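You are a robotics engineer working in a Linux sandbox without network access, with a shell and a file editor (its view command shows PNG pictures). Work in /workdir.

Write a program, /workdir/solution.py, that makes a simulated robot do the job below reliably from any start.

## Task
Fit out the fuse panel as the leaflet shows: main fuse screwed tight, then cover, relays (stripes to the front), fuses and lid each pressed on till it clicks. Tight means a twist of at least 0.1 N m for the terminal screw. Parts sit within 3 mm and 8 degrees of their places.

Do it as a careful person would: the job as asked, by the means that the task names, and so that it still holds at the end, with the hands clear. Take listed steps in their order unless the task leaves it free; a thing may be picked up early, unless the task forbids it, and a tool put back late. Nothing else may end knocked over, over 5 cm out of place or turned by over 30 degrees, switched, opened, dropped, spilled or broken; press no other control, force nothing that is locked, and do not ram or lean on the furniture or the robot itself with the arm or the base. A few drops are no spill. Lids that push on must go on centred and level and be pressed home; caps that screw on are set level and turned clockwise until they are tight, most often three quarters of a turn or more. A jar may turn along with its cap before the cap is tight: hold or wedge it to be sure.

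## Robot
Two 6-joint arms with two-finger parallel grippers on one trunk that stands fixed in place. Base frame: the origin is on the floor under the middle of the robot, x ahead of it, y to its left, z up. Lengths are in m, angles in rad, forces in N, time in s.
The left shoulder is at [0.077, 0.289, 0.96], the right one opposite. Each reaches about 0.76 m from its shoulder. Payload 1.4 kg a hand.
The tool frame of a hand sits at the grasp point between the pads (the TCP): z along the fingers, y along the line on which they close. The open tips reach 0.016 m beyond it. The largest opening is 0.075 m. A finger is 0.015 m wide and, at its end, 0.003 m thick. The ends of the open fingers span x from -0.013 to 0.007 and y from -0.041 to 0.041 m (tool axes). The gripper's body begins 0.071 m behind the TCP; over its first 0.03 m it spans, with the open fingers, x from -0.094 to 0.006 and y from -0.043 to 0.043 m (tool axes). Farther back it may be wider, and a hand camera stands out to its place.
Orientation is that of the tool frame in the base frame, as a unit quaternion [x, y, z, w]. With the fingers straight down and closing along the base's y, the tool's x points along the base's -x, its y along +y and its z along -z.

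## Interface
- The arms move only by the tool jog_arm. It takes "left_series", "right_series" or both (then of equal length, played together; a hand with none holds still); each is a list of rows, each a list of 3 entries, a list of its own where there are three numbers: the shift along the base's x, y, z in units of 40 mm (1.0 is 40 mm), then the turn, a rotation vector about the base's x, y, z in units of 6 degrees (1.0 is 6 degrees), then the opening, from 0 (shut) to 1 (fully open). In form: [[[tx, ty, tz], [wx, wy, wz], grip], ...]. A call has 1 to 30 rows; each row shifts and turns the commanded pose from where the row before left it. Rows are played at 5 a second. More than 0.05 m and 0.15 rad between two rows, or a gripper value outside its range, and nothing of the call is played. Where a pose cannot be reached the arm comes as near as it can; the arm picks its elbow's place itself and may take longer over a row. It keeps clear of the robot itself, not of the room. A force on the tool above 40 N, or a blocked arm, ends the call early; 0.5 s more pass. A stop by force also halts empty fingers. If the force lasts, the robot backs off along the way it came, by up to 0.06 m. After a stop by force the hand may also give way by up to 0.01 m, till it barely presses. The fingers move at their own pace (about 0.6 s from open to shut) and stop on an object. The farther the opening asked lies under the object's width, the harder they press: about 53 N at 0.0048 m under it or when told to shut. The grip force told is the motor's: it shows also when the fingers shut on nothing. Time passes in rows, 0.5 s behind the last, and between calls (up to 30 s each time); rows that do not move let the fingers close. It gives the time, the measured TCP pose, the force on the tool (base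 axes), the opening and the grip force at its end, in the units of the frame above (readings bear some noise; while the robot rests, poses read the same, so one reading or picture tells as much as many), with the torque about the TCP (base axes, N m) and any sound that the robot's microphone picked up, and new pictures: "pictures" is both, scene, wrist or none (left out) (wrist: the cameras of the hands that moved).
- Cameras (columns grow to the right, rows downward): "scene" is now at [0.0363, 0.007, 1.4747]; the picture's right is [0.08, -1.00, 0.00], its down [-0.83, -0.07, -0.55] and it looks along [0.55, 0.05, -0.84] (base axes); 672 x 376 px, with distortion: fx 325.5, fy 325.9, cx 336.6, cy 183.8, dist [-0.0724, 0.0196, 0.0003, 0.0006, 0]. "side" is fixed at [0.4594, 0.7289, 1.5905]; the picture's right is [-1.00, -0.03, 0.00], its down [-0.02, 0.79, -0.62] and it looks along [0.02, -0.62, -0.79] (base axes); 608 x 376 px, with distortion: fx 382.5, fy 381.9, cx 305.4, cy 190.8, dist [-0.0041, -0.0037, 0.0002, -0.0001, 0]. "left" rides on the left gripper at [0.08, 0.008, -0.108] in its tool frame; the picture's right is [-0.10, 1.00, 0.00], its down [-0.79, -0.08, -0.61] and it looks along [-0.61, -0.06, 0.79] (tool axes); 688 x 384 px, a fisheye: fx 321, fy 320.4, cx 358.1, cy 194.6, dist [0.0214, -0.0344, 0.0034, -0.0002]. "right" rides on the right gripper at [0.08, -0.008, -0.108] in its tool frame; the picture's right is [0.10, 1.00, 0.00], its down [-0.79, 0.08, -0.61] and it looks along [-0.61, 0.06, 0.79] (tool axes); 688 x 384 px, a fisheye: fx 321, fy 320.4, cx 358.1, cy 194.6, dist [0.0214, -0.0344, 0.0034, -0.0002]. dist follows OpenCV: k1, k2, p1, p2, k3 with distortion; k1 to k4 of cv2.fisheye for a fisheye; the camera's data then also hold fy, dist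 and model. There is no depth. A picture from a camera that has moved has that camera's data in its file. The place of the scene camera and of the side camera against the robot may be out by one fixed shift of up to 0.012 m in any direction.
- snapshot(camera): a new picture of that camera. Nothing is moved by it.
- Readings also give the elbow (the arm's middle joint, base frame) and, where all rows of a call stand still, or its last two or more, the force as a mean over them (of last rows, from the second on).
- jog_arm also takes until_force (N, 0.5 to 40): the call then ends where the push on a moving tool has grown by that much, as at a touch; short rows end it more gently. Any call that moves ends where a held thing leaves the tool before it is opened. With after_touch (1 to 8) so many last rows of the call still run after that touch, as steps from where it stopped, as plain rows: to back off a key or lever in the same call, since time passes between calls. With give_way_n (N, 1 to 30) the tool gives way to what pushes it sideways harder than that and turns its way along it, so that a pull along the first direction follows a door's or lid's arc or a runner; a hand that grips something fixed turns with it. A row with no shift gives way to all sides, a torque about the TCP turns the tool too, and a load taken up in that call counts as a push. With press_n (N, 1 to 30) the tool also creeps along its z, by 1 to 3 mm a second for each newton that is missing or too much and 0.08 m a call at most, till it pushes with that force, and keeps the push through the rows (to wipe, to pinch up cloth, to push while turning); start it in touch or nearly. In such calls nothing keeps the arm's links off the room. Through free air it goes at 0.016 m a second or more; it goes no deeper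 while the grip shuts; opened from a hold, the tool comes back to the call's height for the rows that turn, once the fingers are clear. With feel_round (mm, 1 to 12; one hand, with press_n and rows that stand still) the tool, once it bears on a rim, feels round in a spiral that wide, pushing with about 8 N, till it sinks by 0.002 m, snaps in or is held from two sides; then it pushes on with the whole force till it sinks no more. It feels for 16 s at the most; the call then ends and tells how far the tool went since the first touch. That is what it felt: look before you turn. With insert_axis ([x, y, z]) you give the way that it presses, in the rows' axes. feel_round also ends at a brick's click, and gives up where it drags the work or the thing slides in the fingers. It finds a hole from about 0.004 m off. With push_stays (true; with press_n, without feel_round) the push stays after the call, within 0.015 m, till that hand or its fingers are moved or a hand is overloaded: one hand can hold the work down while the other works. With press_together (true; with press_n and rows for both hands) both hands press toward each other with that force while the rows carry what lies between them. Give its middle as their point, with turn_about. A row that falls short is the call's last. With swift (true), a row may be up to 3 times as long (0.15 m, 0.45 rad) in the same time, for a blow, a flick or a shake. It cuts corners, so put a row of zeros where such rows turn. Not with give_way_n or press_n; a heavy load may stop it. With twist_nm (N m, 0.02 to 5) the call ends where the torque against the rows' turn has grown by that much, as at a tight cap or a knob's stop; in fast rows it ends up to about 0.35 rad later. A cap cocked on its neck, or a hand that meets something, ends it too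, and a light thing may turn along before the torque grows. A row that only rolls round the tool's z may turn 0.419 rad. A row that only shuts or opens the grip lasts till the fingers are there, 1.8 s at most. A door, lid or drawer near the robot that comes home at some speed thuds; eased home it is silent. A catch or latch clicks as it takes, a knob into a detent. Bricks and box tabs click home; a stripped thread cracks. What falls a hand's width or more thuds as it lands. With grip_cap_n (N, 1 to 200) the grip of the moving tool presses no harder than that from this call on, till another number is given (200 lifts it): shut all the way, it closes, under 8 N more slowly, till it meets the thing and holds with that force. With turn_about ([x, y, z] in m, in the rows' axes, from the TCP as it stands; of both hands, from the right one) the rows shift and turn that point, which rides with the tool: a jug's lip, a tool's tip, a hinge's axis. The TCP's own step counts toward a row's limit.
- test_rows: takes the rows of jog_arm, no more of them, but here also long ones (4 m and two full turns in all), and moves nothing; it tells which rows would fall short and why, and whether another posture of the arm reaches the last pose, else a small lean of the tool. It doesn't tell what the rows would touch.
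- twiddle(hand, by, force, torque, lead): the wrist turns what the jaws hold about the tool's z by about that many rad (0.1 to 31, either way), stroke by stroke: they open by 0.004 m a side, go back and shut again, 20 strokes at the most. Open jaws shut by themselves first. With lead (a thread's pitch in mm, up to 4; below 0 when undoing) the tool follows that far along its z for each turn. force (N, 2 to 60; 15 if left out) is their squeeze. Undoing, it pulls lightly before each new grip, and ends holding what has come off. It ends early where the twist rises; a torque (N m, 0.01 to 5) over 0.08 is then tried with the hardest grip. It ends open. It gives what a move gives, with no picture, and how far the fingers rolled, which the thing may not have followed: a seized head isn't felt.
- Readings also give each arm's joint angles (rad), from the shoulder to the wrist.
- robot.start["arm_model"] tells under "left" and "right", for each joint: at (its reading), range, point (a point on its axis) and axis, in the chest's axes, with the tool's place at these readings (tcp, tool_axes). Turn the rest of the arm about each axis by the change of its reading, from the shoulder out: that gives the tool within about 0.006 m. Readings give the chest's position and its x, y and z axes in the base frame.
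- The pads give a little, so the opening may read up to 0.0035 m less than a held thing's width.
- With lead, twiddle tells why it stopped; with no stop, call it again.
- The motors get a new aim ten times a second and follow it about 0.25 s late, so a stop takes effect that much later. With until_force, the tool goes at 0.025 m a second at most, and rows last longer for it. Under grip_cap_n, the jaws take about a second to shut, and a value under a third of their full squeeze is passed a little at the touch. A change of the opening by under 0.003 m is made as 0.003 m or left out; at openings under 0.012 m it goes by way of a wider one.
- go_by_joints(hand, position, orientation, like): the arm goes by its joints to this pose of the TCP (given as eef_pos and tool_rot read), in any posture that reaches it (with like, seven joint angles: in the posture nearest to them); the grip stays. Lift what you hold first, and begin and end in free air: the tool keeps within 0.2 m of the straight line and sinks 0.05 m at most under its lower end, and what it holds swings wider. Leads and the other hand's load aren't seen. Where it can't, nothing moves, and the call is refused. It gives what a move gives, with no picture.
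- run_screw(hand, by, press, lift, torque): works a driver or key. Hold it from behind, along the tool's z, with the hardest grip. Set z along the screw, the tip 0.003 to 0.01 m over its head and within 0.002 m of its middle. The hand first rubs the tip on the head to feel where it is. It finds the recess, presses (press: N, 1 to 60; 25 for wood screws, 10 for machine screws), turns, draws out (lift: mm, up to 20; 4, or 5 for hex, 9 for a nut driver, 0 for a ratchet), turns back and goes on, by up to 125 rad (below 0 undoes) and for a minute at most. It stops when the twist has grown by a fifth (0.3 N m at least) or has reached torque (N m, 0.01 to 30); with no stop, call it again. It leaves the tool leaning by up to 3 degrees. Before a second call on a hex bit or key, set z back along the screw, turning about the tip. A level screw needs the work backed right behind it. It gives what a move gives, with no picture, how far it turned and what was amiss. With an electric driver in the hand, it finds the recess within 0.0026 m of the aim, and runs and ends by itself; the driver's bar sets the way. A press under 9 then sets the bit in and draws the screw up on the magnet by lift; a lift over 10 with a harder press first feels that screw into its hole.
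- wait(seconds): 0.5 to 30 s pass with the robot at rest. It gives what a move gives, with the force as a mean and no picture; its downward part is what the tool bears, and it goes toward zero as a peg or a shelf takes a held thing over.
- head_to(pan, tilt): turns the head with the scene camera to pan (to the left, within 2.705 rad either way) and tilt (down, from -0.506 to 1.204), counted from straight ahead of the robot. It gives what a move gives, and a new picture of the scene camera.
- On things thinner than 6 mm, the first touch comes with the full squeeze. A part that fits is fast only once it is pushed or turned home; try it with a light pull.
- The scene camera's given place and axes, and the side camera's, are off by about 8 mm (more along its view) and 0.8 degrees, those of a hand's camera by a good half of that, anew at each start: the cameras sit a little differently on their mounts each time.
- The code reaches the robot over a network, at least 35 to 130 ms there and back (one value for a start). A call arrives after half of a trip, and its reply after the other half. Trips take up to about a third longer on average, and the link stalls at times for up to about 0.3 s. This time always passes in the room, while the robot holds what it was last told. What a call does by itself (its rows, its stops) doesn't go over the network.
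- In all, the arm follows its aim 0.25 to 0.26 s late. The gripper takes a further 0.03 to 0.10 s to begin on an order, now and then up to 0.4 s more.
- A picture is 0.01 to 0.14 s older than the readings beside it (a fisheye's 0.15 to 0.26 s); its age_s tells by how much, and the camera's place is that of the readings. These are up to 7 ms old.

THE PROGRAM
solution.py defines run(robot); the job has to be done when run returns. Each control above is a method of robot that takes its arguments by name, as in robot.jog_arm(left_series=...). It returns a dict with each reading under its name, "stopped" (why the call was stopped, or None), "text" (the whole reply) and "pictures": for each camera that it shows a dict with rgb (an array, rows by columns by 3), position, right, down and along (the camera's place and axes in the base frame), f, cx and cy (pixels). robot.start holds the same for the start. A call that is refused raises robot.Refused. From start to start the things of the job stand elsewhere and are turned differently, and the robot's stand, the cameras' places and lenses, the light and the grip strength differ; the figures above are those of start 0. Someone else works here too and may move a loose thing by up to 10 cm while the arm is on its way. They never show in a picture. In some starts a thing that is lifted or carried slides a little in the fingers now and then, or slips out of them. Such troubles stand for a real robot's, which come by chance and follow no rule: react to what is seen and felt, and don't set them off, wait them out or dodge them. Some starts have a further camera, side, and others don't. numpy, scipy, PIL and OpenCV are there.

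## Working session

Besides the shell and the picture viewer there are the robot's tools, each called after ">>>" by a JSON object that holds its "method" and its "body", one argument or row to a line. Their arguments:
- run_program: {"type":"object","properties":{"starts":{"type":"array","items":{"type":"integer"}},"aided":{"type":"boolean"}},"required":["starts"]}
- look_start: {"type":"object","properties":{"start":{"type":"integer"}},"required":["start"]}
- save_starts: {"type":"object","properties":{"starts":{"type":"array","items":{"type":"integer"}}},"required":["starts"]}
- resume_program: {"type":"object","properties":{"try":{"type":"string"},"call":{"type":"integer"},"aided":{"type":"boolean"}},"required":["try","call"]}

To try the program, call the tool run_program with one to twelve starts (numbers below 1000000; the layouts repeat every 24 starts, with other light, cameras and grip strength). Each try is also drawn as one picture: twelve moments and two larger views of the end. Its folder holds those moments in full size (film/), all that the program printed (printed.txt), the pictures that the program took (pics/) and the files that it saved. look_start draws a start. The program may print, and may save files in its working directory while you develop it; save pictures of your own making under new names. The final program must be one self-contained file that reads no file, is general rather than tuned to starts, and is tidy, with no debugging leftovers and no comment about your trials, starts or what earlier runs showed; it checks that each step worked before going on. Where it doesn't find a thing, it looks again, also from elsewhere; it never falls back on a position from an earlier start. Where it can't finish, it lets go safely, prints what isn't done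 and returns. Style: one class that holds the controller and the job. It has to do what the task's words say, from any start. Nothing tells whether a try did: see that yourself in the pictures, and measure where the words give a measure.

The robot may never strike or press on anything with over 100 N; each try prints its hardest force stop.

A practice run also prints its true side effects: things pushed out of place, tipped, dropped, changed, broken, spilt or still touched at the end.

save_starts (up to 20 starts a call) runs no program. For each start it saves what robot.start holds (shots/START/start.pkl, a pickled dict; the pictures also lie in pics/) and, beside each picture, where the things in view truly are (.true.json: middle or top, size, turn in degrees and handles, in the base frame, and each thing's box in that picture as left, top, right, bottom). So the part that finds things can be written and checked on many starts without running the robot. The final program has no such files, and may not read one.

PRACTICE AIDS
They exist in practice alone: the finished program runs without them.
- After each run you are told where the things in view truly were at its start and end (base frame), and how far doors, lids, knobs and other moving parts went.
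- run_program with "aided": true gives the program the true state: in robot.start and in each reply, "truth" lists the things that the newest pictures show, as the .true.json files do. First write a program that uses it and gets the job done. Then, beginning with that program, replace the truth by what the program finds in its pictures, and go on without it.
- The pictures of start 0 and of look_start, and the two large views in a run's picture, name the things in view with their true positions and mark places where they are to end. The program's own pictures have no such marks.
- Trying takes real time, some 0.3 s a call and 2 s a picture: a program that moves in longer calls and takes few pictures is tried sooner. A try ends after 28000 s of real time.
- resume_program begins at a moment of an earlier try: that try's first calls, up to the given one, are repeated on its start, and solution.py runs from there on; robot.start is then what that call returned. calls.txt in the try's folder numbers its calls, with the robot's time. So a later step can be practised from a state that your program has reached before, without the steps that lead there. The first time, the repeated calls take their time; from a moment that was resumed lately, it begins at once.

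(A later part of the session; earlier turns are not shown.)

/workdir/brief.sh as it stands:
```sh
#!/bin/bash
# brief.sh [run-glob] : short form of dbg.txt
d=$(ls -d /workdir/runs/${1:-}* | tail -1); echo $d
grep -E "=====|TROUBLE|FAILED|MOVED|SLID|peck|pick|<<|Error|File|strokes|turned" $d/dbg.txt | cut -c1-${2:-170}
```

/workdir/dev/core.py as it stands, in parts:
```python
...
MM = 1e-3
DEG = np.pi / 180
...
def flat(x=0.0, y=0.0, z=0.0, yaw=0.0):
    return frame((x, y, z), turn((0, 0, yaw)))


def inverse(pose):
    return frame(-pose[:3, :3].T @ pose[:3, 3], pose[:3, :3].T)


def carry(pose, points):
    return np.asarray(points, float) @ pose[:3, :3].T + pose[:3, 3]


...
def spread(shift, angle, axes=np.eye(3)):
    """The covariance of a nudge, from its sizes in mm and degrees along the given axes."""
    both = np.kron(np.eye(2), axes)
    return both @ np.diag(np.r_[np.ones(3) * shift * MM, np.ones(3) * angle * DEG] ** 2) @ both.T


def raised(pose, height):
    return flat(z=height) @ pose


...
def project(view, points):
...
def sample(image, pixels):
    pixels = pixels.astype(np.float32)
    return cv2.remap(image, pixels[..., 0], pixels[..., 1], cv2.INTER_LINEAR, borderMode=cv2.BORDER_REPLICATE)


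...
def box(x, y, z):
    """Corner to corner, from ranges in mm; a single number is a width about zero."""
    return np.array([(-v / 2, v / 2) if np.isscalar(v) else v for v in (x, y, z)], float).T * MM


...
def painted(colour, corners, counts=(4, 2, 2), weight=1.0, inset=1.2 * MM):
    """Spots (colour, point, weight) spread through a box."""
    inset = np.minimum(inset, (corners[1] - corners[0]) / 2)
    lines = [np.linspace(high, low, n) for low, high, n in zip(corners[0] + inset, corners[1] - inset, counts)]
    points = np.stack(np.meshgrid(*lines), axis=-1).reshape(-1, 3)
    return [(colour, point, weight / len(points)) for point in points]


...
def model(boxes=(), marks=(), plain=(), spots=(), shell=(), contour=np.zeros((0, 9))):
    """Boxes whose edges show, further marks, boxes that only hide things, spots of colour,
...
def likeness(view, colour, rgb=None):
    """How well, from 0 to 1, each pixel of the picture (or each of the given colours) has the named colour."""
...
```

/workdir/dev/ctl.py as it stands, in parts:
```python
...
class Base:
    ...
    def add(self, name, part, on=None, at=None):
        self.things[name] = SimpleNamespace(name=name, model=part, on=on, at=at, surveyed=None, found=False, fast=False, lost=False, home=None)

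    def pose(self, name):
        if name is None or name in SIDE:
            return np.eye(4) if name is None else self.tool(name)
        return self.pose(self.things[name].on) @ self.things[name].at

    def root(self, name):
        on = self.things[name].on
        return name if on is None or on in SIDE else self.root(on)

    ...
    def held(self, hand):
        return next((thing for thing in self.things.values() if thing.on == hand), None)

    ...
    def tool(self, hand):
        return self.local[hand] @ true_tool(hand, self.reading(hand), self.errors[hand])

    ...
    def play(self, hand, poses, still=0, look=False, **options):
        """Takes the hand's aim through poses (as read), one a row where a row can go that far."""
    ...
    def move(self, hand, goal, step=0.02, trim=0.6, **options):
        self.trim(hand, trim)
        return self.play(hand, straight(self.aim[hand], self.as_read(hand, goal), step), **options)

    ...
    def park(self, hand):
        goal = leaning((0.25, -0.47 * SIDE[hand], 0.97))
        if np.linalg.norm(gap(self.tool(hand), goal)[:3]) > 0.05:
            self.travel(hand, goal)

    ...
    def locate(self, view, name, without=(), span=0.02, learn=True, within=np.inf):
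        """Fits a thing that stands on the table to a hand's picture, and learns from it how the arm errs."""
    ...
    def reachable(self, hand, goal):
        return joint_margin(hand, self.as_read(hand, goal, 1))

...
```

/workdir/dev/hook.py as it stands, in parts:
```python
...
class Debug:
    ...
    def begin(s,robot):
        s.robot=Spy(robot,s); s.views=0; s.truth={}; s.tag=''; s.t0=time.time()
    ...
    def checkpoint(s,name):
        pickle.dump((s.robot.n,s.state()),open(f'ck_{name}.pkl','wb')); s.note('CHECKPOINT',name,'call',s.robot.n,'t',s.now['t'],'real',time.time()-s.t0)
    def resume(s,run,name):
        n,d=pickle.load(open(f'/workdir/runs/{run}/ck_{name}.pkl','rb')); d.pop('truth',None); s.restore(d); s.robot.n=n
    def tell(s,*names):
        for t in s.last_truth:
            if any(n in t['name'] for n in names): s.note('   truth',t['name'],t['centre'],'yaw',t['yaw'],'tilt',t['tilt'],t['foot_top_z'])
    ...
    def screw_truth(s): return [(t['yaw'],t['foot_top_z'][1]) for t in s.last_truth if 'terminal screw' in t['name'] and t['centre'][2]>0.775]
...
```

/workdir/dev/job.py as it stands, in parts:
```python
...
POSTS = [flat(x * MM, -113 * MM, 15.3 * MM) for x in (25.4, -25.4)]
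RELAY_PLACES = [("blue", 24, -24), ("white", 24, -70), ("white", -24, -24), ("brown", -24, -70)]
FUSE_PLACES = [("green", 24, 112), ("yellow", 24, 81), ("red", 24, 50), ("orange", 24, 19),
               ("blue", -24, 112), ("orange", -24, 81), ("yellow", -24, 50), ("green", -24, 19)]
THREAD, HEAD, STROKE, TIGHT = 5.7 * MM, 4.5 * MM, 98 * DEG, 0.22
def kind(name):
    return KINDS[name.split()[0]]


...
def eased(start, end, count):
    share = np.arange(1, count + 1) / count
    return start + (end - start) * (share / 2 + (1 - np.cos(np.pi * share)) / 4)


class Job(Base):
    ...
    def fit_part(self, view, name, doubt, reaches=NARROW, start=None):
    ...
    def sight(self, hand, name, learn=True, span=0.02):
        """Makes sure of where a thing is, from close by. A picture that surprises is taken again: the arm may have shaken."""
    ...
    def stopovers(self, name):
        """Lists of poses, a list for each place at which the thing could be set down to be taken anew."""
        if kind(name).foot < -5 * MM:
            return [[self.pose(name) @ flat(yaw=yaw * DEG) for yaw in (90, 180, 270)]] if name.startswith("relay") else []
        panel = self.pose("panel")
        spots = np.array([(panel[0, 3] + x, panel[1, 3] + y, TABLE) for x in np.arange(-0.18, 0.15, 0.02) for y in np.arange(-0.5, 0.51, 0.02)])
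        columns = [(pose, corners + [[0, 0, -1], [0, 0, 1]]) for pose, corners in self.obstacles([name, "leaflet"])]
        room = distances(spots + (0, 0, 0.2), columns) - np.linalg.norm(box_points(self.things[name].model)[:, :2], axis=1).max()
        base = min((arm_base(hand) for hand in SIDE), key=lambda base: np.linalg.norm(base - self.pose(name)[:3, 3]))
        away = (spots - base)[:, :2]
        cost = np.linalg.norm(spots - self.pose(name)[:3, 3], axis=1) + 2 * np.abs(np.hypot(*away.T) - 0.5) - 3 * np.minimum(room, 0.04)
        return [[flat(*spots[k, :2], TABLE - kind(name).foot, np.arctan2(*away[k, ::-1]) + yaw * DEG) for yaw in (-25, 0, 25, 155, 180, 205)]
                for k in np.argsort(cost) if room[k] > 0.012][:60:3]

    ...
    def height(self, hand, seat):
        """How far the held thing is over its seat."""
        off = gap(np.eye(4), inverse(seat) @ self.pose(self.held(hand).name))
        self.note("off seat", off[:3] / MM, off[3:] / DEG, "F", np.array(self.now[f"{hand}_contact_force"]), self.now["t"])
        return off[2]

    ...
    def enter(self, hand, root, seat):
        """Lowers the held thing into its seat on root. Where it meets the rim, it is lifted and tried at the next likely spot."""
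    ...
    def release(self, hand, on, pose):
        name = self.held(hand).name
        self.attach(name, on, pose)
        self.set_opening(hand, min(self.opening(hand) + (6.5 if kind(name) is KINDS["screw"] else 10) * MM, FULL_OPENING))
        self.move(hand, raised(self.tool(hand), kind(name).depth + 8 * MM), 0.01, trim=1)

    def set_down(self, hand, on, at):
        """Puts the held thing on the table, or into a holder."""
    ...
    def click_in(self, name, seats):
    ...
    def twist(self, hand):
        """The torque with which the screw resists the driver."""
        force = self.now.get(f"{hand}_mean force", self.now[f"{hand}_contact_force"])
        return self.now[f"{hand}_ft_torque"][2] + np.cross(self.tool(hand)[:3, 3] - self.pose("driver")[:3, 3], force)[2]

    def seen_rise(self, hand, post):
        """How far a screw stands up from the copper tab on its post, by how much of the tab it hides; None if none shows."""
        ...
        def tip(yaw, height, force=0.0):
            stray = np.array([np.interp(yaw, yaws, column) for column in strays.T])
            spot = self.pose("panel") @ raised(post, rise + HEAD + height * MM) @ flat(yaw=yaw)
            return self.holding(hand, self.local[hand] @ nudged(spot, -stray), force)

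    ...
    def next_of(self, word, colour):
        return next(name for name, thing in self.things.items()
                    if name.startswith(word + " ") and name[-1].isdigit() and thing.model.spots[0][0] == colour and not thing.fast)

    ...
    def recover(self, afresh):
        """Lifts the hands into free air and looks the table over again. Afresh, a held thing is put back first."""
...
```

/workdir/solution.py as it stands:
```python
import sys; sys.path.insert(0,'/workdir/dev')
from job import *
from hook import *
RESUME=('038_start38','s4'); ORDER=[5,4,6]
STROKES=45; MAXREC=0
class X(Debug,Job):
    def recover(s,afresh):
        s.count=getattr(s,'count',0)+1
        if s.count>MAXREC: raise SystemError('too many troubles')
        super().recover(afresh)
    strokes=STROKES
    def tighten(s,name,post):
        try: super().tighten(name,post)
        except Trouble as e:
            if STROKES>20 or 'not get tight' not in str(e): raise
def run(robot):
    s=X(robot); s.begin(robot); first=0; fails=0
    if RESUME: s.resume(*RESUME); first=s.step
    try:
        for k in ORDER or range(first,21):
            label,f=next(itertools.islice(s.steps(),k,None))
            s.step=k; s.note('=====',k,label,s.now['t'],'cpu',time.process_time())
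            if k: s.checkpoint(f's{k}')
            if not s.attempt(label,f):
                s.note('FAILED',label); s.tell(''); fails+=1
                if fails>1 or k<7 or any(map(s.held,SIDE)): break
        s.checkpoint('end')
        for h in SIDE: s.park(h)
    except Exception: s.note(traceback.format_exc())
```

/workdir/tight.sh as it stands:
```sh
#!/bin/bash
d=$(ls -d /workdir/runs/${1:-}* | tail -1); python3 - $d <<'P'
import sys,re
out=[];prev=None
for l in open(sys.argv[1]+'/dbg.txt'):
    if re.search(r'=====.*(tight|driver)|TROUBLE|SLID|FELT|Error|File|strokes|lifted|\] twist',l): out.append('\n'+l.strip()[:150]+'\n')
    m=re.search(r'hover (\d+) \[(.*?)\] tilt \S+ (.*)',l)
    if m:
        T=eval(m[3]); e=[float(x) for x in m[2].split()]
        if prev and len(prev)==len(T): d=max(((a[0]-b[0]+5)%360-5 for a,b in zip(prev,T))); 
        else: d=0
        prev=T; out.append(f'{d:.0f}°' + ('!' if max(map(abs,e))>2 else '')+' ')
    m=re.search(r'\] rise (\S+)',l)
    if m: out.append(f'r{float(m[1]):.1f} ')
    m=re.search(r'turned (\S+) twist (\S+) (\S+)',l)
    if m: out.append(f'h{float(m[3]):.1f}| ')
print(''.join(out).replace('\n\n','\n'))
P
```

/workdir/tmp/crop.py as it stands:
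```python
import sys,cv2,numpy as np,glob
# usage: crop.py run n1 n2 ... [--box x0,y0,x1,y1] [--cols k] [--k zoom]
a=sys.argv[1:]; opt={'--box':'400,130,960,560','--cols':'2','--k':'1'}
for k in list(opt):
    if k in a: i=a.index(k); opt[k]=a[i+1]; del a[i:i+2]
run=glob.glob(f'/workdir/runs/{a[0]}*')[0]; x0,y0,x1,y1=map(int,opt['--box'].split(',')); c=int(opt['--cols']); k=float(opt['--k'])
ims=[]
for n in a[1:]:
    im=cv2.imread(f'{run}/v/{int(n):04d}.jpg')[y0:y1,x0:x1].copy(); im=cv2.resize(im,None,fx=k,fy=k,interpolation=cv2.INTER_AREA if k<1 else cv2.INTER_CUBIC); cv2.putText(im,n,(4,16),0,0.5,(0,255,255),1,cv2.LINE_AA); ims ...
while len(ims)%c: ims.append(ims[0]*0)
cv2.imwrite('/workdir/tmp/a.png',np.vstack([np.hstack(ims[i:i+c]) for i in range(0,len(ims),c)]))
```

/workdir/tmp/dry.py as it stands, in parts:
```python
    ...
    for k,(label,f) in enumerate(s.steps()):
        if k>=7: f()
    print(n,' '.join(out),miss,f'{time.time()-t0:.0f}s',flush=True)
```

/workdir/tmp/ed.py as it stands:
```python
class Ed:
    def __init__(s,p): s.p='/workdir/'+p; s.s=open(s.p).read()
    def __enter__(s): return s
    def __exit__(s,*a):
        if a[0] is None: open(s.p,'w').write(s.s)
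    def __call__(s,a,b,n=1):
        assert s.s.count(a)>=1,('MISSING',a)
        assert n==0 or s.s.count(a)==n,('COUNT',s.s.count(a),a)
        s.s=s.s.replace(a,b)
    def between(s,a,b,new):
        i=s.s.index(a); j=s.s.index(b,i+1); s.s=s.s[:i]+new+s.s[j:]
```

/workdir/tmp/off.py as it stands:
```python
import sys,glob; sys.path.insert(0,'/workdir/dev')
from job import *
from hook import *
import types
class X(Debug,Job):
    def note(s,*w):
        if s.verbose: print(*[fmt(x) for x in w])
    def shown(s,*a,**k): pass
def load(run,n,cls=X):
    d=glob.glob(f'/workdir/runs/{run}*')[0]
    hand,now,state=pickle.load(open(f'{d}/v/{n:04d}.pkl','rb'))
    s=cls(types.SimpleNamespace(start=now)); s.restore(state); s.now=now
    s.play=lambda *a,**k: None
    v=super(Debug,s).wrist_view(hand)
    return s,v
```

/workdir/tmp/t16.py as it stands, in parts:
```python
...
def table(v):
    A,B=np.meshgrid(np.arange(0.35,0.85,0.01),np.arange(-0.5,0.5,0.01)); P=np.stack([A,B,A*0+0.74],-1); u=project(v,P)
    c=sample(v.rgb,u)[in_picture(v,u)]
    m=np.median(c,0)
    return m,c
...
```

```bash
cd /workdir && python3 - <<'E'
import sys; sys.path.insert(0,'tmp')
from ed import Ed
with Ed('dev/core.py') as e:
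    e("from scipy.spatial import ConvexHull","from scipy.optimize import linear_sum_assignment\nfrom scipy.spatial import ConvexHull")
    e("import itertools\n","import itertools\nfrom functools import partial\n")
with Ed('dev/job.py') as e:
    e("THREAD, HEAD, STROKE, TIGHT = 5.7 * MM, 4.5 * MM, 98 * DEG, 0.22","THREAD, HEAD, STROKE, TIGHT = 5.7 * MM, 4.5 * MM, 98 * DEG, 0.27")
    e("""                    self.fit_loose(view, name)
                self.things[root].found = True
""","""                    self.fit_loose(view, name)
                if root.endswith("rack"):
                    self.read_rack(view, root)
                self.things[root].found = True
""")
    e("    def fit_loose(self, view, name):",'''    def read_rack(self, view, rack):
        """Tells the parts in a rack apart by their colours, and finds on which side a relay has its stripe."""
        parts = [thing for thing in self.things.values() if thing.on == rack]
        models = [thing.model for thing in parts]

        def shows(thing, corners, yaw=0.0):
            points = [point for _, point, _ in painted(None, corners, (5, 5, 1), inset=0)]
            return sample(view.rgb, project(view, carry(self.pose(thing.name) @ flat(yaw=yaw), points))[None])[0]

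        tops = [shows(thing, box(18, 5, (kind(thing.name).top / MM,) * 2)) for thing in parts]
        fits = np.array([[likeness(view, colour_of(part), top).mean() for part in models] for top in tops])
        self.note("colours", np.diag(fits), fits.max(1))
        for row, column in zip(*linear_sum_assignment(fits + 0.2 * np.eye(len(parts)), maximize=True)):
            parts[row].model = models[column]
        for thing in parts if rack == "relay rack" else ():
            light = [shows(thing, box((-10.5, -8.7), 12, (26, 26)), side * np.pi / 2).mean() for side in range(4)]
            self.note("stripe", thing.name, np.array(light))
            thing.at = thing.at @ flat(yaw=np.argmin(np.multiply(light, (0.7, 1, 1, 1))) * np.pi / 2)

    def fit_loose(self, view, name):''')
    e("def pinch(floor",'''def colour_of(part):
    return part.spots[0][0]


def pinch(floor''')
    e("thing.model.spots[0][0] == colour","colour_of(thing.model) == colour")
    e("return rises[np.argmax(fits)] * MM if max(fits) > 0.75 else None","return (rises[np.argmax(fits)] - 1.1) / 0.78 * MM if max(fits) > 0.75 else None")
    e("        rises = np.arange(-1, 10, 0.2)\n","        # Blur and shade make the screw look somewhat taller and its travel shorter than they are.\n        rises = np.arange(-1, 10, 0.2)\n")
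    e.between("            force, rows = 7,","            stopped = self.play(hand, turning","""            path = np.linspace(first - 2 * DEG, last, 17)[1:] if rise < 1.1 * MM else eased(first - 2 * DEG, last, 9)
            turning = [tip(first - 1 * DEG, -1), tip(first - 2 * DEG, -2.5, 3)] + [tip(yaw, -2.5, 7.5) for yaw in path]
""")
    e.between("            for _ in range(5 if stopped else 0):","            twist, rise =","""            for _ in range(14 if stopped else 0):
                if self.twist(hand) - np.median(idle) < TIGHT and yaw > last - 4 * DEG:
                    yaw -= 2.5 * DEG
                    self.play(hand, [tip(yaw, -2.5, 8)], 2)
                    self.note("twist", self.twist(hand), self.height(hand, self.pose("panel") @ raised(post, HEAD)), self.screw_truth())
""")
    e("if twist >= TIGHT and rise < 1.8 * MM:","if twist >= TIGHT and rise < 1.5 * MM:")
    e.between("    def steps(self):","    def recover(",'''    def click_next(self, word, colour, seats):
        self.click_in(self.next_of(word, colour), seats)

    def steps(self):
        yield "finding the parts", self.get_ready
        yield "laying the main fuse", self.lay_main_fuse
        for k in (0, 1):
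            yield f"starting screw {k}", partial(self.start_screw, f"screw {k}", POSTS[k])
        for k in (0, 1, 0):
            yield f"tightening screw {k}", partial(self.tighten, f"screw {k}", POSTS[k])
        yield "putting the screwdriver back", self.put_driver_back
        yield "the cover", partial(self.click_in, "cover", both_ways(0, -113, 0))
        for colour, x, y in RELAY_PLACES:
            yield f"a {colour} relay", partial(self.click_next, "relay", colour, both_ways(x, y, 0)[:1])
        for colour, x, y in FUSE_PLACES:
            yield f"a {colour} fuse", partial(self.click_next, "fuse", colour, both_ways(x, y, 0))
        yield "the lid", partial(self.click_in, "lid", both_ways(0, 0, -8.4))

''')
    e('[flat(0, -113 * MM, 14.3 * MM, yaw) for yaw in (0, np.pi)]','both_ways(0, -113, 14.3)')
    e("def colour_of(part):",'''def both_ways(x, y, z):
    return [flat(x * MM, y * MM, z * MM, yaw) for yaw in (0, np.pi)]


def colour_of(part):''')
    e("    def release(self, hand, on, pose):","    def release(self, hand, on, pose, look=False):")
    e("kind(name).depth + 8 * MM), 0.01, trim=1)","kind(name).depth + 8 * MM), 0.01, trim=1, look=look)")
    e('''        self.release(hand, "panel", self.enter(hand, "panel", seat))
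''','''        self.release(hand, "panel", self.enter(hand, "panel", seat), look=True)
        view = self.sight(hand, "panel")
        self.fit_part(view, "main fuse", spread(np.array([2, 2, 1.5]), np.array([3, 3, 3])))
''')
    e('''        self.height(hand, place)
        self.release(hand, "panel", place)
''','''        self.height(hand, place)
        self.release(hand, "panel", place, look=True)
        self.sight(hand, "panel")
        self.seen_rise(hand, post)
''')
E
cat > tmp/rack.py <<'E'
from off import *
import re
for run in ('038','037','036','035','032','026','025','024'):
    d=glob.glob(f'/workdir/runs/{run}*')[0]
    seen=set()
    for l in open(d+'/dbg.txt'):
        m=re.match(r'\[(\d+)\] locate (\w+ rack)',l)
        if m and (m[2] not in seen or run=='038'):
            seen.add(m[2])
            try:
                s,v=load(run,int(m[1])); s.verbose=False
                for t in s.things.values():
                    for k,x in dict(fast=False,lost=False,home=None).items(): t.__dict__.setdefault(k,x)
                ok=s.locate(v,m[2],span=0.05); s.verbose=True; print(run,m[1],m[2],ok); s.read_rack(v,m[2])
            except Exception as e: print(run,m[1],'ERR',e)
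E
cd tmp && python3 rack.py 2>&1 | head -150
```

```text
038 139 relay rack True
colours [0.78 0.68 0.80 0.48] [0.78 0.68 0.80 0.48]
stripe relay 00 [ 44.75 162.20 168.35 173.59]
stripe relay 01 [ 44.60  93.84  87.85 100.06]
stripe relay 10 [ 54.29 185.74 184.60 191.42]
stripe relay 11 [47.54 68.84 64.58 76.83]
038 145 relay rack True
colours [0.49 0.97 0.78 0.20] [0.49 0.97 0.78 0.20]
stripe relay 00 [ 25.24 101.16 106.14 107.53]
stripe relay 01 [37.29 81.84 91.00 83.24]
stripe relay 10 [ 43.15 157.34 150.92 168.64]
stripe relay 11 [46.23 69.76 74.90 79.02]
038 146 relay rack True
colours [0.40 0.75 0.80 0.01] [0.40 0.75 0.80 0.11]
stripe relay 00 [ 33.70 107.74 110.72 109.74]
stripe relay 01 [ 44.99  79.58 119.89  81.20]
stripe relay 10 [ 62.15 161.83 155.64 185.02]
stripe relay 11 [69.39 85.82 91.20 88.97]
038 146 relay rack True
colours [0.40 0.75 0.80 0.01] [0.40 0.75 0.80 0.11]
stripe relay 00 [ 33.70 107.74 110.72 109.74]
stripe relay 01 [ 44.99  79.58 119.89  81.20]
stripe relay 10 [ 62.15 161.83 155.64 185.02]
stripe relay 11 [69.39 85.82 91.20 88.97]
038 150 relay rack True
colours [0.79 0.71 0.80 0.47] [0.79 0.71 0.80 0.47]
stripe relay 00 [ 41.43 161.38 164.20 171.74]
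stripe relay 01 [39.83 88.04 80.29 94.61]
stripe relay 10 [ 54.04 176.80 180.48 188.94]
stripe relay 11 [44.94 58.19 68.72 73.96]
038 152 relay rack True
colours [0.51 0.92 0.77 0.20] [0.51 0.92 0.77 0.20]
stripe relay 00 [ 28.98 110.69 114.46 114.61]
stripe relay 01 [ 39.80  90.18 102.76  92.85]
stripe relay 10 [ 46.76 167.65 161.05 178.84]
stripe relay 11 [48.53 77.79 80.72 84.65]
038 153 relay rack True
colours [0.37 0.75 0.80 0.01] [0.37 0.75 0.80 0.08]
stripe relay 00 [ 34.16 109.45 115.04 110.72]
stripe relay 01 [ 49.51  91.53 119.54  82.64]
stripe relay 10 [ 61.81 169.13 167.15 190.89]
stripe relay 11 [ 72.60  85.20 100.55 105.92]
038 153 relay rack True
colours [0.37 0.75 0.80 0.01] [0.37 0.75 0.80 0.08]
stripe relay 00 [ 34.16 109.45 115.04 110.72]
stripe relay 01 [ 49.51  91.53 119.54  82.64]
stripe relay 10 [ 61.81 169.13 167.15 190.89]
stripe relay 11 [ 72.60  85.20 100.55 105.92]
038 157 relay rack True
colours [0.79 0.65 0.80 0.48] [0.79 0.65 0.80 0.48]
stripe relay 00 [ 40.24 152.73 155.24 162.61]
stripe relay 01 [36.23 80.43 76.02 88.72]
stripe relay 10 [ 52.23 171.53 172.39 181.87]
stripe relay 11 [42.13 54.23 63.43 72.61]
038 159 relay rack True
colours [0.50 0.95 0.76 0.26] [0.50 0.95 0.76 0.26]
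stripe relay 00 [ 25.36 105.32 109.31 110.17]
stripe relay 01 [35.39 82.45 92.85 88.85]
stripe relay 10 [ 42.73 160.87 154.02 171.94]
stripe relay 11 [45.89 71.28 75.35 78.45]
038 160 relay rack True
colours [0.40 0.86 0.80 0.04] [0.40 0.86 0.80 0.26]
stripe relay 00 [ 31.84 104.29 106.72 106.27]
stripe relay 01 [ 49.08  75.96 116.88  72.51]
stripe relay 10 [ 55.68 159.43 155.51 178.11]
stripe relay 11 [70.82 79.48 88.37 96.43]
038 175 relay rack True
colours [0.56 0.74 0.47] [0.56 0.74 0.47]
stripe relay 00 [ 25.04 105.07 127.04 144.59]
stripe relay 10 [ 33.09 153.82 152.65 155.79]
stripe relay 11 [33.87 62.27 62.54 64.03]
038 176 relay rack True
colours [0.04 0.72 0.46] [0.04 0.72 0.46]
stripe relay 00 [21.66 92.32 92.97 93.17]
stripe relay 10 [ 31.44 149.70 138.94 150.46]
stripe relay 11 [34.29 66.31 64.58 66.99]
038 176 relay rack True
colours [0.04 0.72 0.46] [0.04 0.72 0.46]
stripe relay 00 [21.66 92.32 92.97 93.17]
stripe relay 10 [ 31.44 149.70 138.94 150.46]
stripe relay 11 [34.29 66.31 64.58 66.99]
038 191 relay rack True
colours [0.57 0.44] [0.57 0.44]
stripe relay 10 [ 22.86 103.10 105.89 125.49]
stripe relay 11 [28.39 55.03 52.78 51.81]
038 192 relay rack True
colours [0.17 0.43] [0.17 0.43]
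stripe relay 10 [21.02 90.93 94.11 93.38]
stripe relay 11 [34.57 65.35 61.37 61.88]
038 206 relay rack True
colours [0.39] [0.39]
stripe relay 11 [36.38 60.00 67.56 62.75]
038 207 relay rack True
colours [0.32] [0.32]
stripe relay 11 [30.61 49.60 58.87 50.51]
038 222 fuse rack True
colours [0.57 0.61 0.57 0.68 0.79 0.92 0.69 0.65] [0.57 0.61 0.57 0.68 0.79 0.92 0.69 0.65]
038 223 fuse rack True
colours [0.63 0.65 0.58 0.75 0.88 0.92 0.80 0.77] [0.63 0.65 0.58 0.75 0.88 0.92 0.80 0.77]
038 224 fuse rack True
colours [0.64 0.58 0.58 0.69 0.87 0.92 0.75 0.74] [0.64 0.58 0.58 0.69 0.87 0.92 0.75 0.74]
038 236 fuse rack True
colours [0.64 0.62 0.76 0.81 0.92 0.80 0.89] [0.64 0.62 0.76 0.81 0.92 0.80 0.89]
038 237 fuse rack True
colours [0.66 0.60 0.66 0.79 0.92 0.79 0.83] [0.66 0.60 0.66 0.79 0.92 0.79 0.83]
038 249 fuse rack True
colours [0.60 0.55 0.71 0.83 0.64 0.65] [0.60 0.55 0.71 0.83 0.64 0.65]
038 250 fuse rack True
colours [0.50 0.52 0.71 0.80 0.62 0.54] [0.50 0.52 0.71 0.80 0.62 0.54]
038 263 fuse rack True
colours [0.58 0.60 0.88 0.91 0.72] [0.58 0.60 0.88 0.91 0.72]
038 264 fuse rack True
colours [0.30 0.60 0.81 0.87 0.66] [0.30 0.60 0.81 0.87 0.66]
038 279 fuse rack True
colours [0.57 0.77 0.91 0.61] [0.57 0.77 0.91 0.61]
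038 280 fuse rack True
colours [0.40 0.71 0.87 0.60] [0.40 0.71 0.87 0.60]
038 292 fuse rack True
colours [0.62 0.84 0.75] [0.62 0.84 0.75]
038 293 fuse rack True
colours [0.60 0.86 0.77] [0.60 0.86 0.77]
038 305 fuse rack True
colours [0.73 0.62] [0.73 0.62]
038 306 fuse rack True
colours [0.68 0.62] [0.68 0.62]
038 318 fuse rack True
colours [0.56] [0.56]
038 319 fuse rack True
colours [0.55] [0.55]
036 140 fuse rack True
colours [0.58 0.53 0.71 0.89 0.67 0.68] [0.58 0.53 0.71 0.89 0.67 0.68]
032 41 relay rack True
colours [0.80 0.68 0.80 0.46] [0.80 0.68 0.80 0.46]
stripe relay 00 [ 44.07 153.85 163.84 176.64]
stripe relay 01 [32.32 83.15 77.40 83.21]
stripe relay 10 [ 58.27 170.31 180.39 191.77]
stripe relay 11 [45.26 54.01 69.21 75.32]
032 111 fuse rack True
colours [0.57 0.62 0.54 0.75 0.72 0.91 0.67 0.67] [0.57 0.62 0.54 0.75 0.72 0.91 0.67 0.67]
```

```bash
cd /workdir && python3 - <<'E'
import sys; sys.path.insert(0,'tmp')
from ed import Ed
with Ed('dev/job.py') as e:
    e.between("    def stopovers(self, name):","        panel = self.pose(\"panel\")\n        spots",'''    def stopovers(self, name):
        """Lists of poses, a list for each place at which the thing could be set down to be taken anew."""
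        if kind(name).foot < -5 * MM:
            return [[self.pose(name) @ flat(yaw=yaw * DEG) for yaw in (90, 180, 270)]] if name.startswith("relay") else []
        return self.free_spots(name)

    def free_spots(self, name):
''')
    e('''                self.note("TROUBLE", label, trouble)
        return False''','''                self.note("TROUBLE", label, trouble)
        return False

    def let_go(self, hand):
        """Puts what the hand holds back where it came from, or else on a free spot of the table."""
        thing = self.held(hand)
        spots = (pose for poses in self.free_spots(thing.name) for pose in poses if self.reachable(hand, pose @ inverse(thing.at)) > 0.05)
        for place in [thing.home] + [(None, pose) for pose in itertools.islice(spots, 2)]:
            with contextlib.suppress(Trouble, self.robot.Refused):
                if self.held(hand):
                    self.move(hand, raised(self.tool(hand), 0.03), 8 * MM, trim=1)
                    self.set_down(hand, *place)

    def run(self):
        steps = list(self.steps())
        while steps and self.attempt(*steps[0]):
            del steps[0]
        for hand in filter(self.held, SIDE):
            self.let_go(hand)
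        for hand in SIDE:
            with contextlib.suppress(Trouble, self.robot.Refused):
                self.park(hand)
        print("Not done: " + ", ".join(label for label, _ in steps) if steps else "The fuse panel is fitted out.")''')
E
cat > dev/main_dev.py <<'E'
import sys; sys.path.insert(0,'/workdir/dev')
from job import *
from hook import *
RESUME=None; ORDER=None
STROKES=45; MAXREC=6
class X(Debug,Job):
    def recover(s,afresh):
        s.count=getattr(s,'count',0)+1
        if s.count>MAXREC: raise SystemError('too many troubles')
        super().recover(afresh)
    strokes=STROKES
    def tighten(s,name,post):
        try: super().tighten(name,post)
        except Trouble as e:
            if STROKES>20 or 'not get tight' not in str(e): raise
    def steps(s):
        all=list(enumerate(super().steps()))
        return [((k,label),f) for k,(label,f) in ([all[k] for k in ORDER] if ORDER else all[s.first:]) if STROKES>20 or k not in (6,)]
    def attempt(s,label,f):
        s.step=label[0]; s.note('=====',*label,s.now['t'],'cpu',time.process_time())
        if s.step: s.checkpoint(f's{s.step}')
        ok=super().attempt(label[1],f)
        if not ok: s.note('FAILED',label); s.tell(''); raise SystemError('failed')
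        return ok
def run(robot):
    s=X(robot); s.begin(robot); s.first=0
    if RESUME: s.resume(*RESUME); s.first=s.step
    try: s.run()
    except Exception: s.note(traceback.format_exc())
    s.checkpoint('end')
E
cp dev/main_dev.py solution.py; cd tmp; sed -i 's/if k>=7: f()/if k>=8: f()/' dry.py; python3 dry.py 19 1 4 3
```

```text
19 m*[54,40,m0.29,0.48,-0.02]R40 sR55 sR45 DR60:104/128 cR55 r*[15,0,m0.71,0.50,-0.25]R60 rR50 rR45 rR40 fL35 fL35 fL40 fL40 fL25 fL25 fL30 fL30 lL45 [] 14s
1 m*[54,20,m0.14,0.48,-0.02]R35 sR60 sR55 DR50:104/128 cR35 rR50 rR45 rR40 r*[15,0,m0.71,0.49,-0.26]R30 fL40 fL40 fL45 fL50 fL25 fL30 fL35 fL40 lL50 [] 16s
4 m*[48,20,m0.51,0.42,0.04]R30 sR50 sR40 DR40:104/128 cR35 rR60 rR40 rR35 rR25 fL25 fL25 fL25 fL30 fL15 fL15 fL15 fL20 lL35 [] 14s
3 mR25 sR20 sR15 DR30:128/128 c*[42,30,m0.45,0.54,-0.45]R15 rR40 rR20 rR20 rR15 fL15 fL20 fL20 fL25 fL15 fL15 fL15 fL15 lL25 [] 19s
```

```bash
cd /workdir && sed -i 's/np.arange(-0.18, 0.15, 0.02)/np.arange(-0.16, 0.15, 0.02)/' dev/job.py
```

```text
(no output)
```

>>> {"method": "run_program", "body": {
  "starts": [43],
  "aided": true
}}

```text
start 43: the program ran to its end; ended at 73 s after 24 calls; force stops 0; side effects: none; picture: runs/042_start43/film.png
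truly, at the start (base frame, m): main fuse middle [0.734, -0.082, 0.763], turned -114.0 degrees; green fuse middle [0.512, 0.334, 0.771], turned -102.0 degrees; yellow fuse middle [0.473, 0.38, 0.771], turned -102.0 degrees; red fuse middle [0.45, 0.274, 0.771], turned -102.0 degrees; orange fuse middle [0.504, 0.299, 0.771], turned -102.0 degrees; blue fuse middle [0.465, 0.344, 0.771], turned -102.0 degrees; orange fuse middle [0.519, 0.37, 0.771], turned -102.0 degrees; yellow fuse middle [0.497, 0.264, 0.771], turned -102.0 degrees; green fuse middle [0.458, 0.309, 0.771], turned -102.0 degrees; blue relay middle [0.502, -0.254, 0.773], turned 165.0 degrees; white relay middle [0.467, -0.182, 0.773], turned -105.0 degrees; white relay middle [0.517, -0.196, 0.773], turned -105.0 degrees; brown relay middle [0.451, -0.24, 0.773], turned -15.0 degrees; terminal cover middle [0.732, -0.31, 0.755], turned -106.0 degrees; fuse panel lid middle [0.676, 0.394, 0.772], turned -110.0 degrees; fuse holder middle [0.485, 0.322, 0.753], turned -102.0 degrees
truly, at the end (base frame, m): main fuse middle [0.771, -0.054, 0.763], turned -66.0 degrees; green fuse middle [0.512, 0.334, 0.771], turned -102.0 degrees; yellow fuse middle [0.473, 0.38, 0.771], turned -102.0 degrees; red fuse middle [0.45, 0.274, 0.771], turned -102.0 degrees; orange fuse middle [0.504, 0.299, 0.771], turned -102.0 degrees; blue fuse middle [0.465, 0.344, 0.771], turned -102.0 degrees; orange fuse middle [0.519, 0.37, 0.771], turned -102.0 degrees; yellow fuse middle [0.497, 0.264, 0.771], turned -102.0 degrees; green fuse middle [0.458, 0.309, 0.771], turned -102.0 degrees; blue relay middle [0.502, -0.254, 0.773], turned 165.0 degrees; white relay middle [0.467, -0.182, 0.773], turned -105.0 degrees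; white relay middle [0.517, -0.196, 0.773], turned -105.0 degrees; brown relay middle [0.451, -0.24, 0.773], turned -15.0 degrees; terminal cover middle [0.732, -0.31, 0.755], turned -106.0 degrees; fuse panel lid middle [0.676, 0.394, 0.772], turned -110.0 degrees; stubby screwdriver middle [0.537, -0.362, 0.794], turned -71.0 degrees
laying the main fuse: the fingers did not shut on the main fuse
laying the main fuse: no grasp takes the main fuse to its place
laying the main fuse: no grasp takes the main fuse to its place
laying the main fuse: no grasp takes the main fuse to its place
laying the main fuse: no grasp takes the main fuse to its place
```

```bash
cd /workdir; ./tight.sh; ./brief.sh | grep -v -E "turned|strokes" | cut -c1-150 | tail -90
```

```text
[16] TROUBLE laying the main fuse the fingers did not shut on the main fuse
[20] TROUBLE laying the main fuse no grasp takes the main fuse to its place
[22] TROUBLE laying the main fuse no grasp takes the main fuse to its place
[23] TROUBLE laying the main fuse no grasp takes the main fuse to its place
[24] TROUBLE laying the main fuse no grasp takes the main fuse to its place
File "solution.py", line 28, in run
File "/workdir/dev/job.py", line 676, in run
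File "solution.py", line 23, in attempt
if not ok: s.note('FAILED',label); s.tell(''); raise SystemError('failed')
SystemError: failed

/workdir/runs/042_start43
[0] ===== 0 finding the parts 0.00 cpu 0.59
[6] ===== 1 laying the main fuse 12.00 cpu 3.97
[11] pick main fuse right tilt 54.00 heading 18.03 margin 0.38
[16] TROUBLE laying the main fuse the fingers did not shut on the main fuse
[20] TROUBLE laying the main fuse no grasp takes the main fuse to its place
[22] TROUBLE laying the main fuse no grasp takes the main fuse to its place
[23] TROUBLE laying the main fuse no grasp takes the main fuse to its place
[24] TROUBLE laying the main fuse no grasp takes the main fuse to its place
[24] FAILED (1, 'laying the main fuse')
  File "solution.py", line 28, in run
  File "/workdir/dev/job.py", line 676, in run
  File "solution.py", line 23, in attempt
    if not ok: s.note('FAILED',label); s.tell(''); raise SystemError('failed')
SystemError: failed
```

```bash
cd /workdir && cut -c1-200 runs/042_start43/dbg.txt | grep -v "shift" | head -90; cat runs/042_start43/calls.txt | cut -c1-200; ls runs/042_start43/v | grep jpg; python3 tmp/crop.py 042 11 12 13 18 --cols 2 --box 200,0,1200,768 --k 0.8
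```

```text
[0] ===== 0 finding the parts 0.00 cpu 0.59
[0] travel room 67.48 lift 0
[2] survey panel [0.59 0.06] 2.00 0.60
[2] survey leaflet [0.83 0.07] 0.00 0.96
[2] survey stand [ 0.52 -0.36] -6.00 0.84
[2] survey fuse rack [0.46 0.31] -12.00 0.57
[2] survey relay rack [ 0.46 -0.21] -12.00 0.75
[2] survey tray [ 0.71 -0.08] -24.00 0.56
[2] survey cover [ 0.72 -0.31] -18.00 0.68
[2] survey lid [0.64 0.38] -18.00 0.83
[3] mount right 0.95 [ 2.36  3.48 -5.23  0.46  2.75  2.87]
[4] mount right 0.89 [ 2.39  3.50 -5.26  0.96  2.44  3.58]
[5] mount left 0.99 [-1.95 -3.65  3.66 10.84 -1.38 -4.78]
[6] mount left 0.98 [-1.94 -3.63  3.62 11.43 -1.62 -4.13]
[6] ===== 1 laying the main fuse 12.00 cpu 3.97
[6] CHECKPOINT s1 call 6 t 12.00 real 24.78
[6] travel room 112.55 lift 0
[7] locate panel 0.94 334 [26.88 18.07  6.82] [ 3.36 -1.24 -2.48]
[7] travel room 71.71 lift 0
[8] locate panel 0.91 268 [-0.40  1.16 -0.16] [ 0.09 -0.47  0.27]
[8] travel room 40.35 lift 0
[9] locate panel 0.80 225 [-2.29  2.43  0.42] [ 0.22  0.19 -0.13]
[9] travel room 40.88 lift 0
[10] locate panel 0.83 324 [ 1.12 -1.20  1.58] [ 0.06 -0.15  0.11]
[10] travel room 35.95 lift 0
[11] locate tray 0.68 185 [ 3.82  0.98 -0.86] [-0.10  0.12  2.05]
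[11] fit main fuse 0.85 146 [ 0.75  0.11 -0.14] [ 0.10  0.10 -0.00]
[11] pick main fuse right tilt 54.00 heading 18.03 margin 0.38
[11] travel room 25.21 lift 0
[12] locate tray 0.59 100 [-2.48 -2.44 -0.90] [-0.10  0.20  0.21]
[12] fit main fuse 0.75 122 [ 0.10  0.38 -0.00] [ 0.05 -0.53 -0.75]
[13] locate tray 0.61 148 [-0.72 -0.94 -0.25] [-0.26  0.13 -0.02]
[13] fit main fuse 0.69 113 [ 0.41  0.04 -0.03] [0.17 0.40 0.48]
[15] shut t 46.30 tip [ 111.90 -141.44   -2.81] F [-0.70 -0.01  0.52] M [-0.02 -0.01 -0.02] open 0.00 40.40
[16] TROUBLE laying the main fuse the fingers did not shut on the main fuse
[17] travel room 30.42 lift 0
[19] survey stand [ 0.52 -0.35] -6.00 0.84
[19] survey fuse rack [0.46 0.31] -12.00 0.58
[19] survey relay rack [ 0.46 -0.21] -12.00 0.75
[19] survey tray [ 0.74 -0.05] 6.00 0.64
[19] survey cover [ 0.71 -0.30] -24.00 0.68
[19] survey lid [0.64 0.38] -18.00 0.83
[19] travel room 59.49 lift 0
[20] locate tray 0.71 163 [ 5.90 -3.57 -1.61] [-0.07  0.12  5.22]
[20] fit main fuse 0.81 114 [-0.56  2.38 -0.06] [ 0.08 -0.24 14.07]
[20] TROUBLE laying the main fuse no grasp takes the main fuse to its place
[20] travel room 57.71 lift 0
[22] survey stand [ 0.52 -0.36] -6.00 0.84
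[22] survey fuse rack [0.46 0.31] -12.00 0.57
[22] survey relay rack [ 0.46 -0.21] -12.00 0.75
[22] survey tray [ 0.74 -0.05] 6.00 0.63
[22] survey cover [ 0.70 -0.30] -24.00 0.68
[22] survey lid [0.64 0.38] -18.00 0.83
[22] TROUBLE laying the main fuse no grasp takes the main fuse to its place
[23] survey stand [ 0.52 -0.36] -6.00 0.84
[23] survey fuse rack [0.46 0.31] -12.00 0.57
[23] survey relay rack [ 0.46 -0.21] -12.00 0.75
[23] survey tray [ 0.74 -0.05] 6.00 0.63
[23] survey cover [ 0.72 -0.31] -24.00 0.68
[23] survey lid [0.64 0.38] -18.00 0.83
[23] TROUBLE laying the main fuse no grasp takes the main fuse to its place
[24] survey stand [ 0.52 -0.36] -6.00 0.85
[24] survey fuse rack [0.46 0.31] -12.00 0.57
[24] survey relay rack [ 0.46 -0.21] -12.00 0.75
[24] survey tray [ 0.74 -0.05] 6.00 0.64
[24] survey cover [ 0.70 -0.30] -24.00 0.68
[24] survey lid [0.64 0.38] -18.00 0.83
[24] TROUBLE laying the main fuse no grasp takes the main fuse to its place
[24] FAILED (1, 'laying the main fuse')
[24]    truth main fuse [0.771, -0.054, 0.763] yaw -66.00 tilt 0 [0.756, 0.771]
[24]    truth green fuse [0.512, 0.334, 0.771] yaw -102.00 tilt 0 [0.753, 0.788]
[24]    truth yellow fuse [0.473, 0.38, 0.771] yaw -102.00 tilt 0 [0.753, 0.788]
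[24]    truth red fuse [0.45, 0.274, 0.771] yaw -102.00 tilt 0 [0.753, 0.788]
[24]    truth orange fuse [0.504, 0.299, 0.771] yaw -102.00 tilt 0 [0.753, 0.788]
[24]    truth blue fuse [0.465, 0.344, 0.771] yaw -102.00 tilt 0 [0.753, 0.788]
[24]    truth orange fuse [0.519, 0.37, 0.771] yaw -102.00 tilt 0 [0.753, 0.788]
[24]    truth yellow fuse [0.497, 0.264, 0.771] yaw -102.00 tilt 0 [0.753, 0.788]
[24]    truth green fuse [0.458, 0.309, 0.771] yaw -102.00 tilt 0 [0.753, 0.788]
[24]    truth blue relay [0.502, -0.254, 0.773] yaw 165.00 tilt 0 [0.755, 0.792]
[24]    truth white relay [0.467, -0.182, 0.773] yaw -105.00 tilt 0 [0.755, 0.792]
[24]    truth white relay [0.517, -0.196, 0.773] yaw -105.00 tilt 0 [0.755, 0.792]
[24]    truth brown relay [0.451, -0.24, 0.773] yaw -15.00 tilt 0 [0.755, 0.792]
[24]    truth terminal screw [0.781, -0.176, 0.744] yaw 172.00 tilt 76 [0.736, 0.753]
[24]    truth terminal screw [0.803, -0.111, 0.76] yaw -79.00 tilt 16 [0.75, 0.77]
[24]    truth terminal cover [0.732, -0.31, 0.755] yaw -106.00 tilt 0 [0.74, 0.769]
[24] Traceback (most recent call last):
  File "solution.py", line 28, in run
    try: s.run()
         ~~~~~^^
  File "/workdir/dev/job.py", line 676, in run
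1 3.4 s jog_arm
2 4.7 s head_to
3 8.3 s jog_arm
4 9.7 s jog_arm
5 10.7 s jog_arm
6 12.0 s jog_arm
7 18.0 s jog_arm
8 20.4 s jog_arm
9 23.6 s jog_arm
10 26.0 s jog_arm
11 28.0 s jog_arm
12 41.4 s jog_arm
13 43.0 s jog_arm
14 44.9 s jog_arm
15 46.3 s jog_arm
16 47.5 s jog_arm
17 49.1 s jog_arm
18 54.4 s jog_arm
19 55.5 s head_to
20 61.5 s jog_arm
21 66.7 s jog_arm
22 67.8 s head_to
23 70.5 s head_to
24 73.1 s head_to
0007.jpg
0008.jpg
0009.jpg
0010.jpg
0011.jpg
0012.jpg
0013.jpg
0020.jpg[ WARN:0@0.038] global loadsave.cpp:275 findDecoder imread_('/workdir/runs/042_start43/v/0018.jpg'): can't open/read file: check file path/integrity
Traceback (most recent call last):
  File "/workdir/tmp/crop.py", line 9, in <module>
    im=cv2.imread(f'{run}/v/{int(n):04d}.jpg')[y0:y1,x0:x1].copy(); im=cv2.resize(im,None,fx=k,fy=k,interpolation=cv2.INTER_AREA if k<1 else cv2.INTER_CUBIC); cv2.putText(im,n,(4,16),0,0.5,(0,255,255),1,cv2.LINE_AA); ims.append(im)
       ~~~~~~~~~~~~~~~~~~~~~~~~~~~~~~~~~~~~~~~^^^^^^^^^^^^^
TypeError: 'NoneType' object is not subscriptable
```

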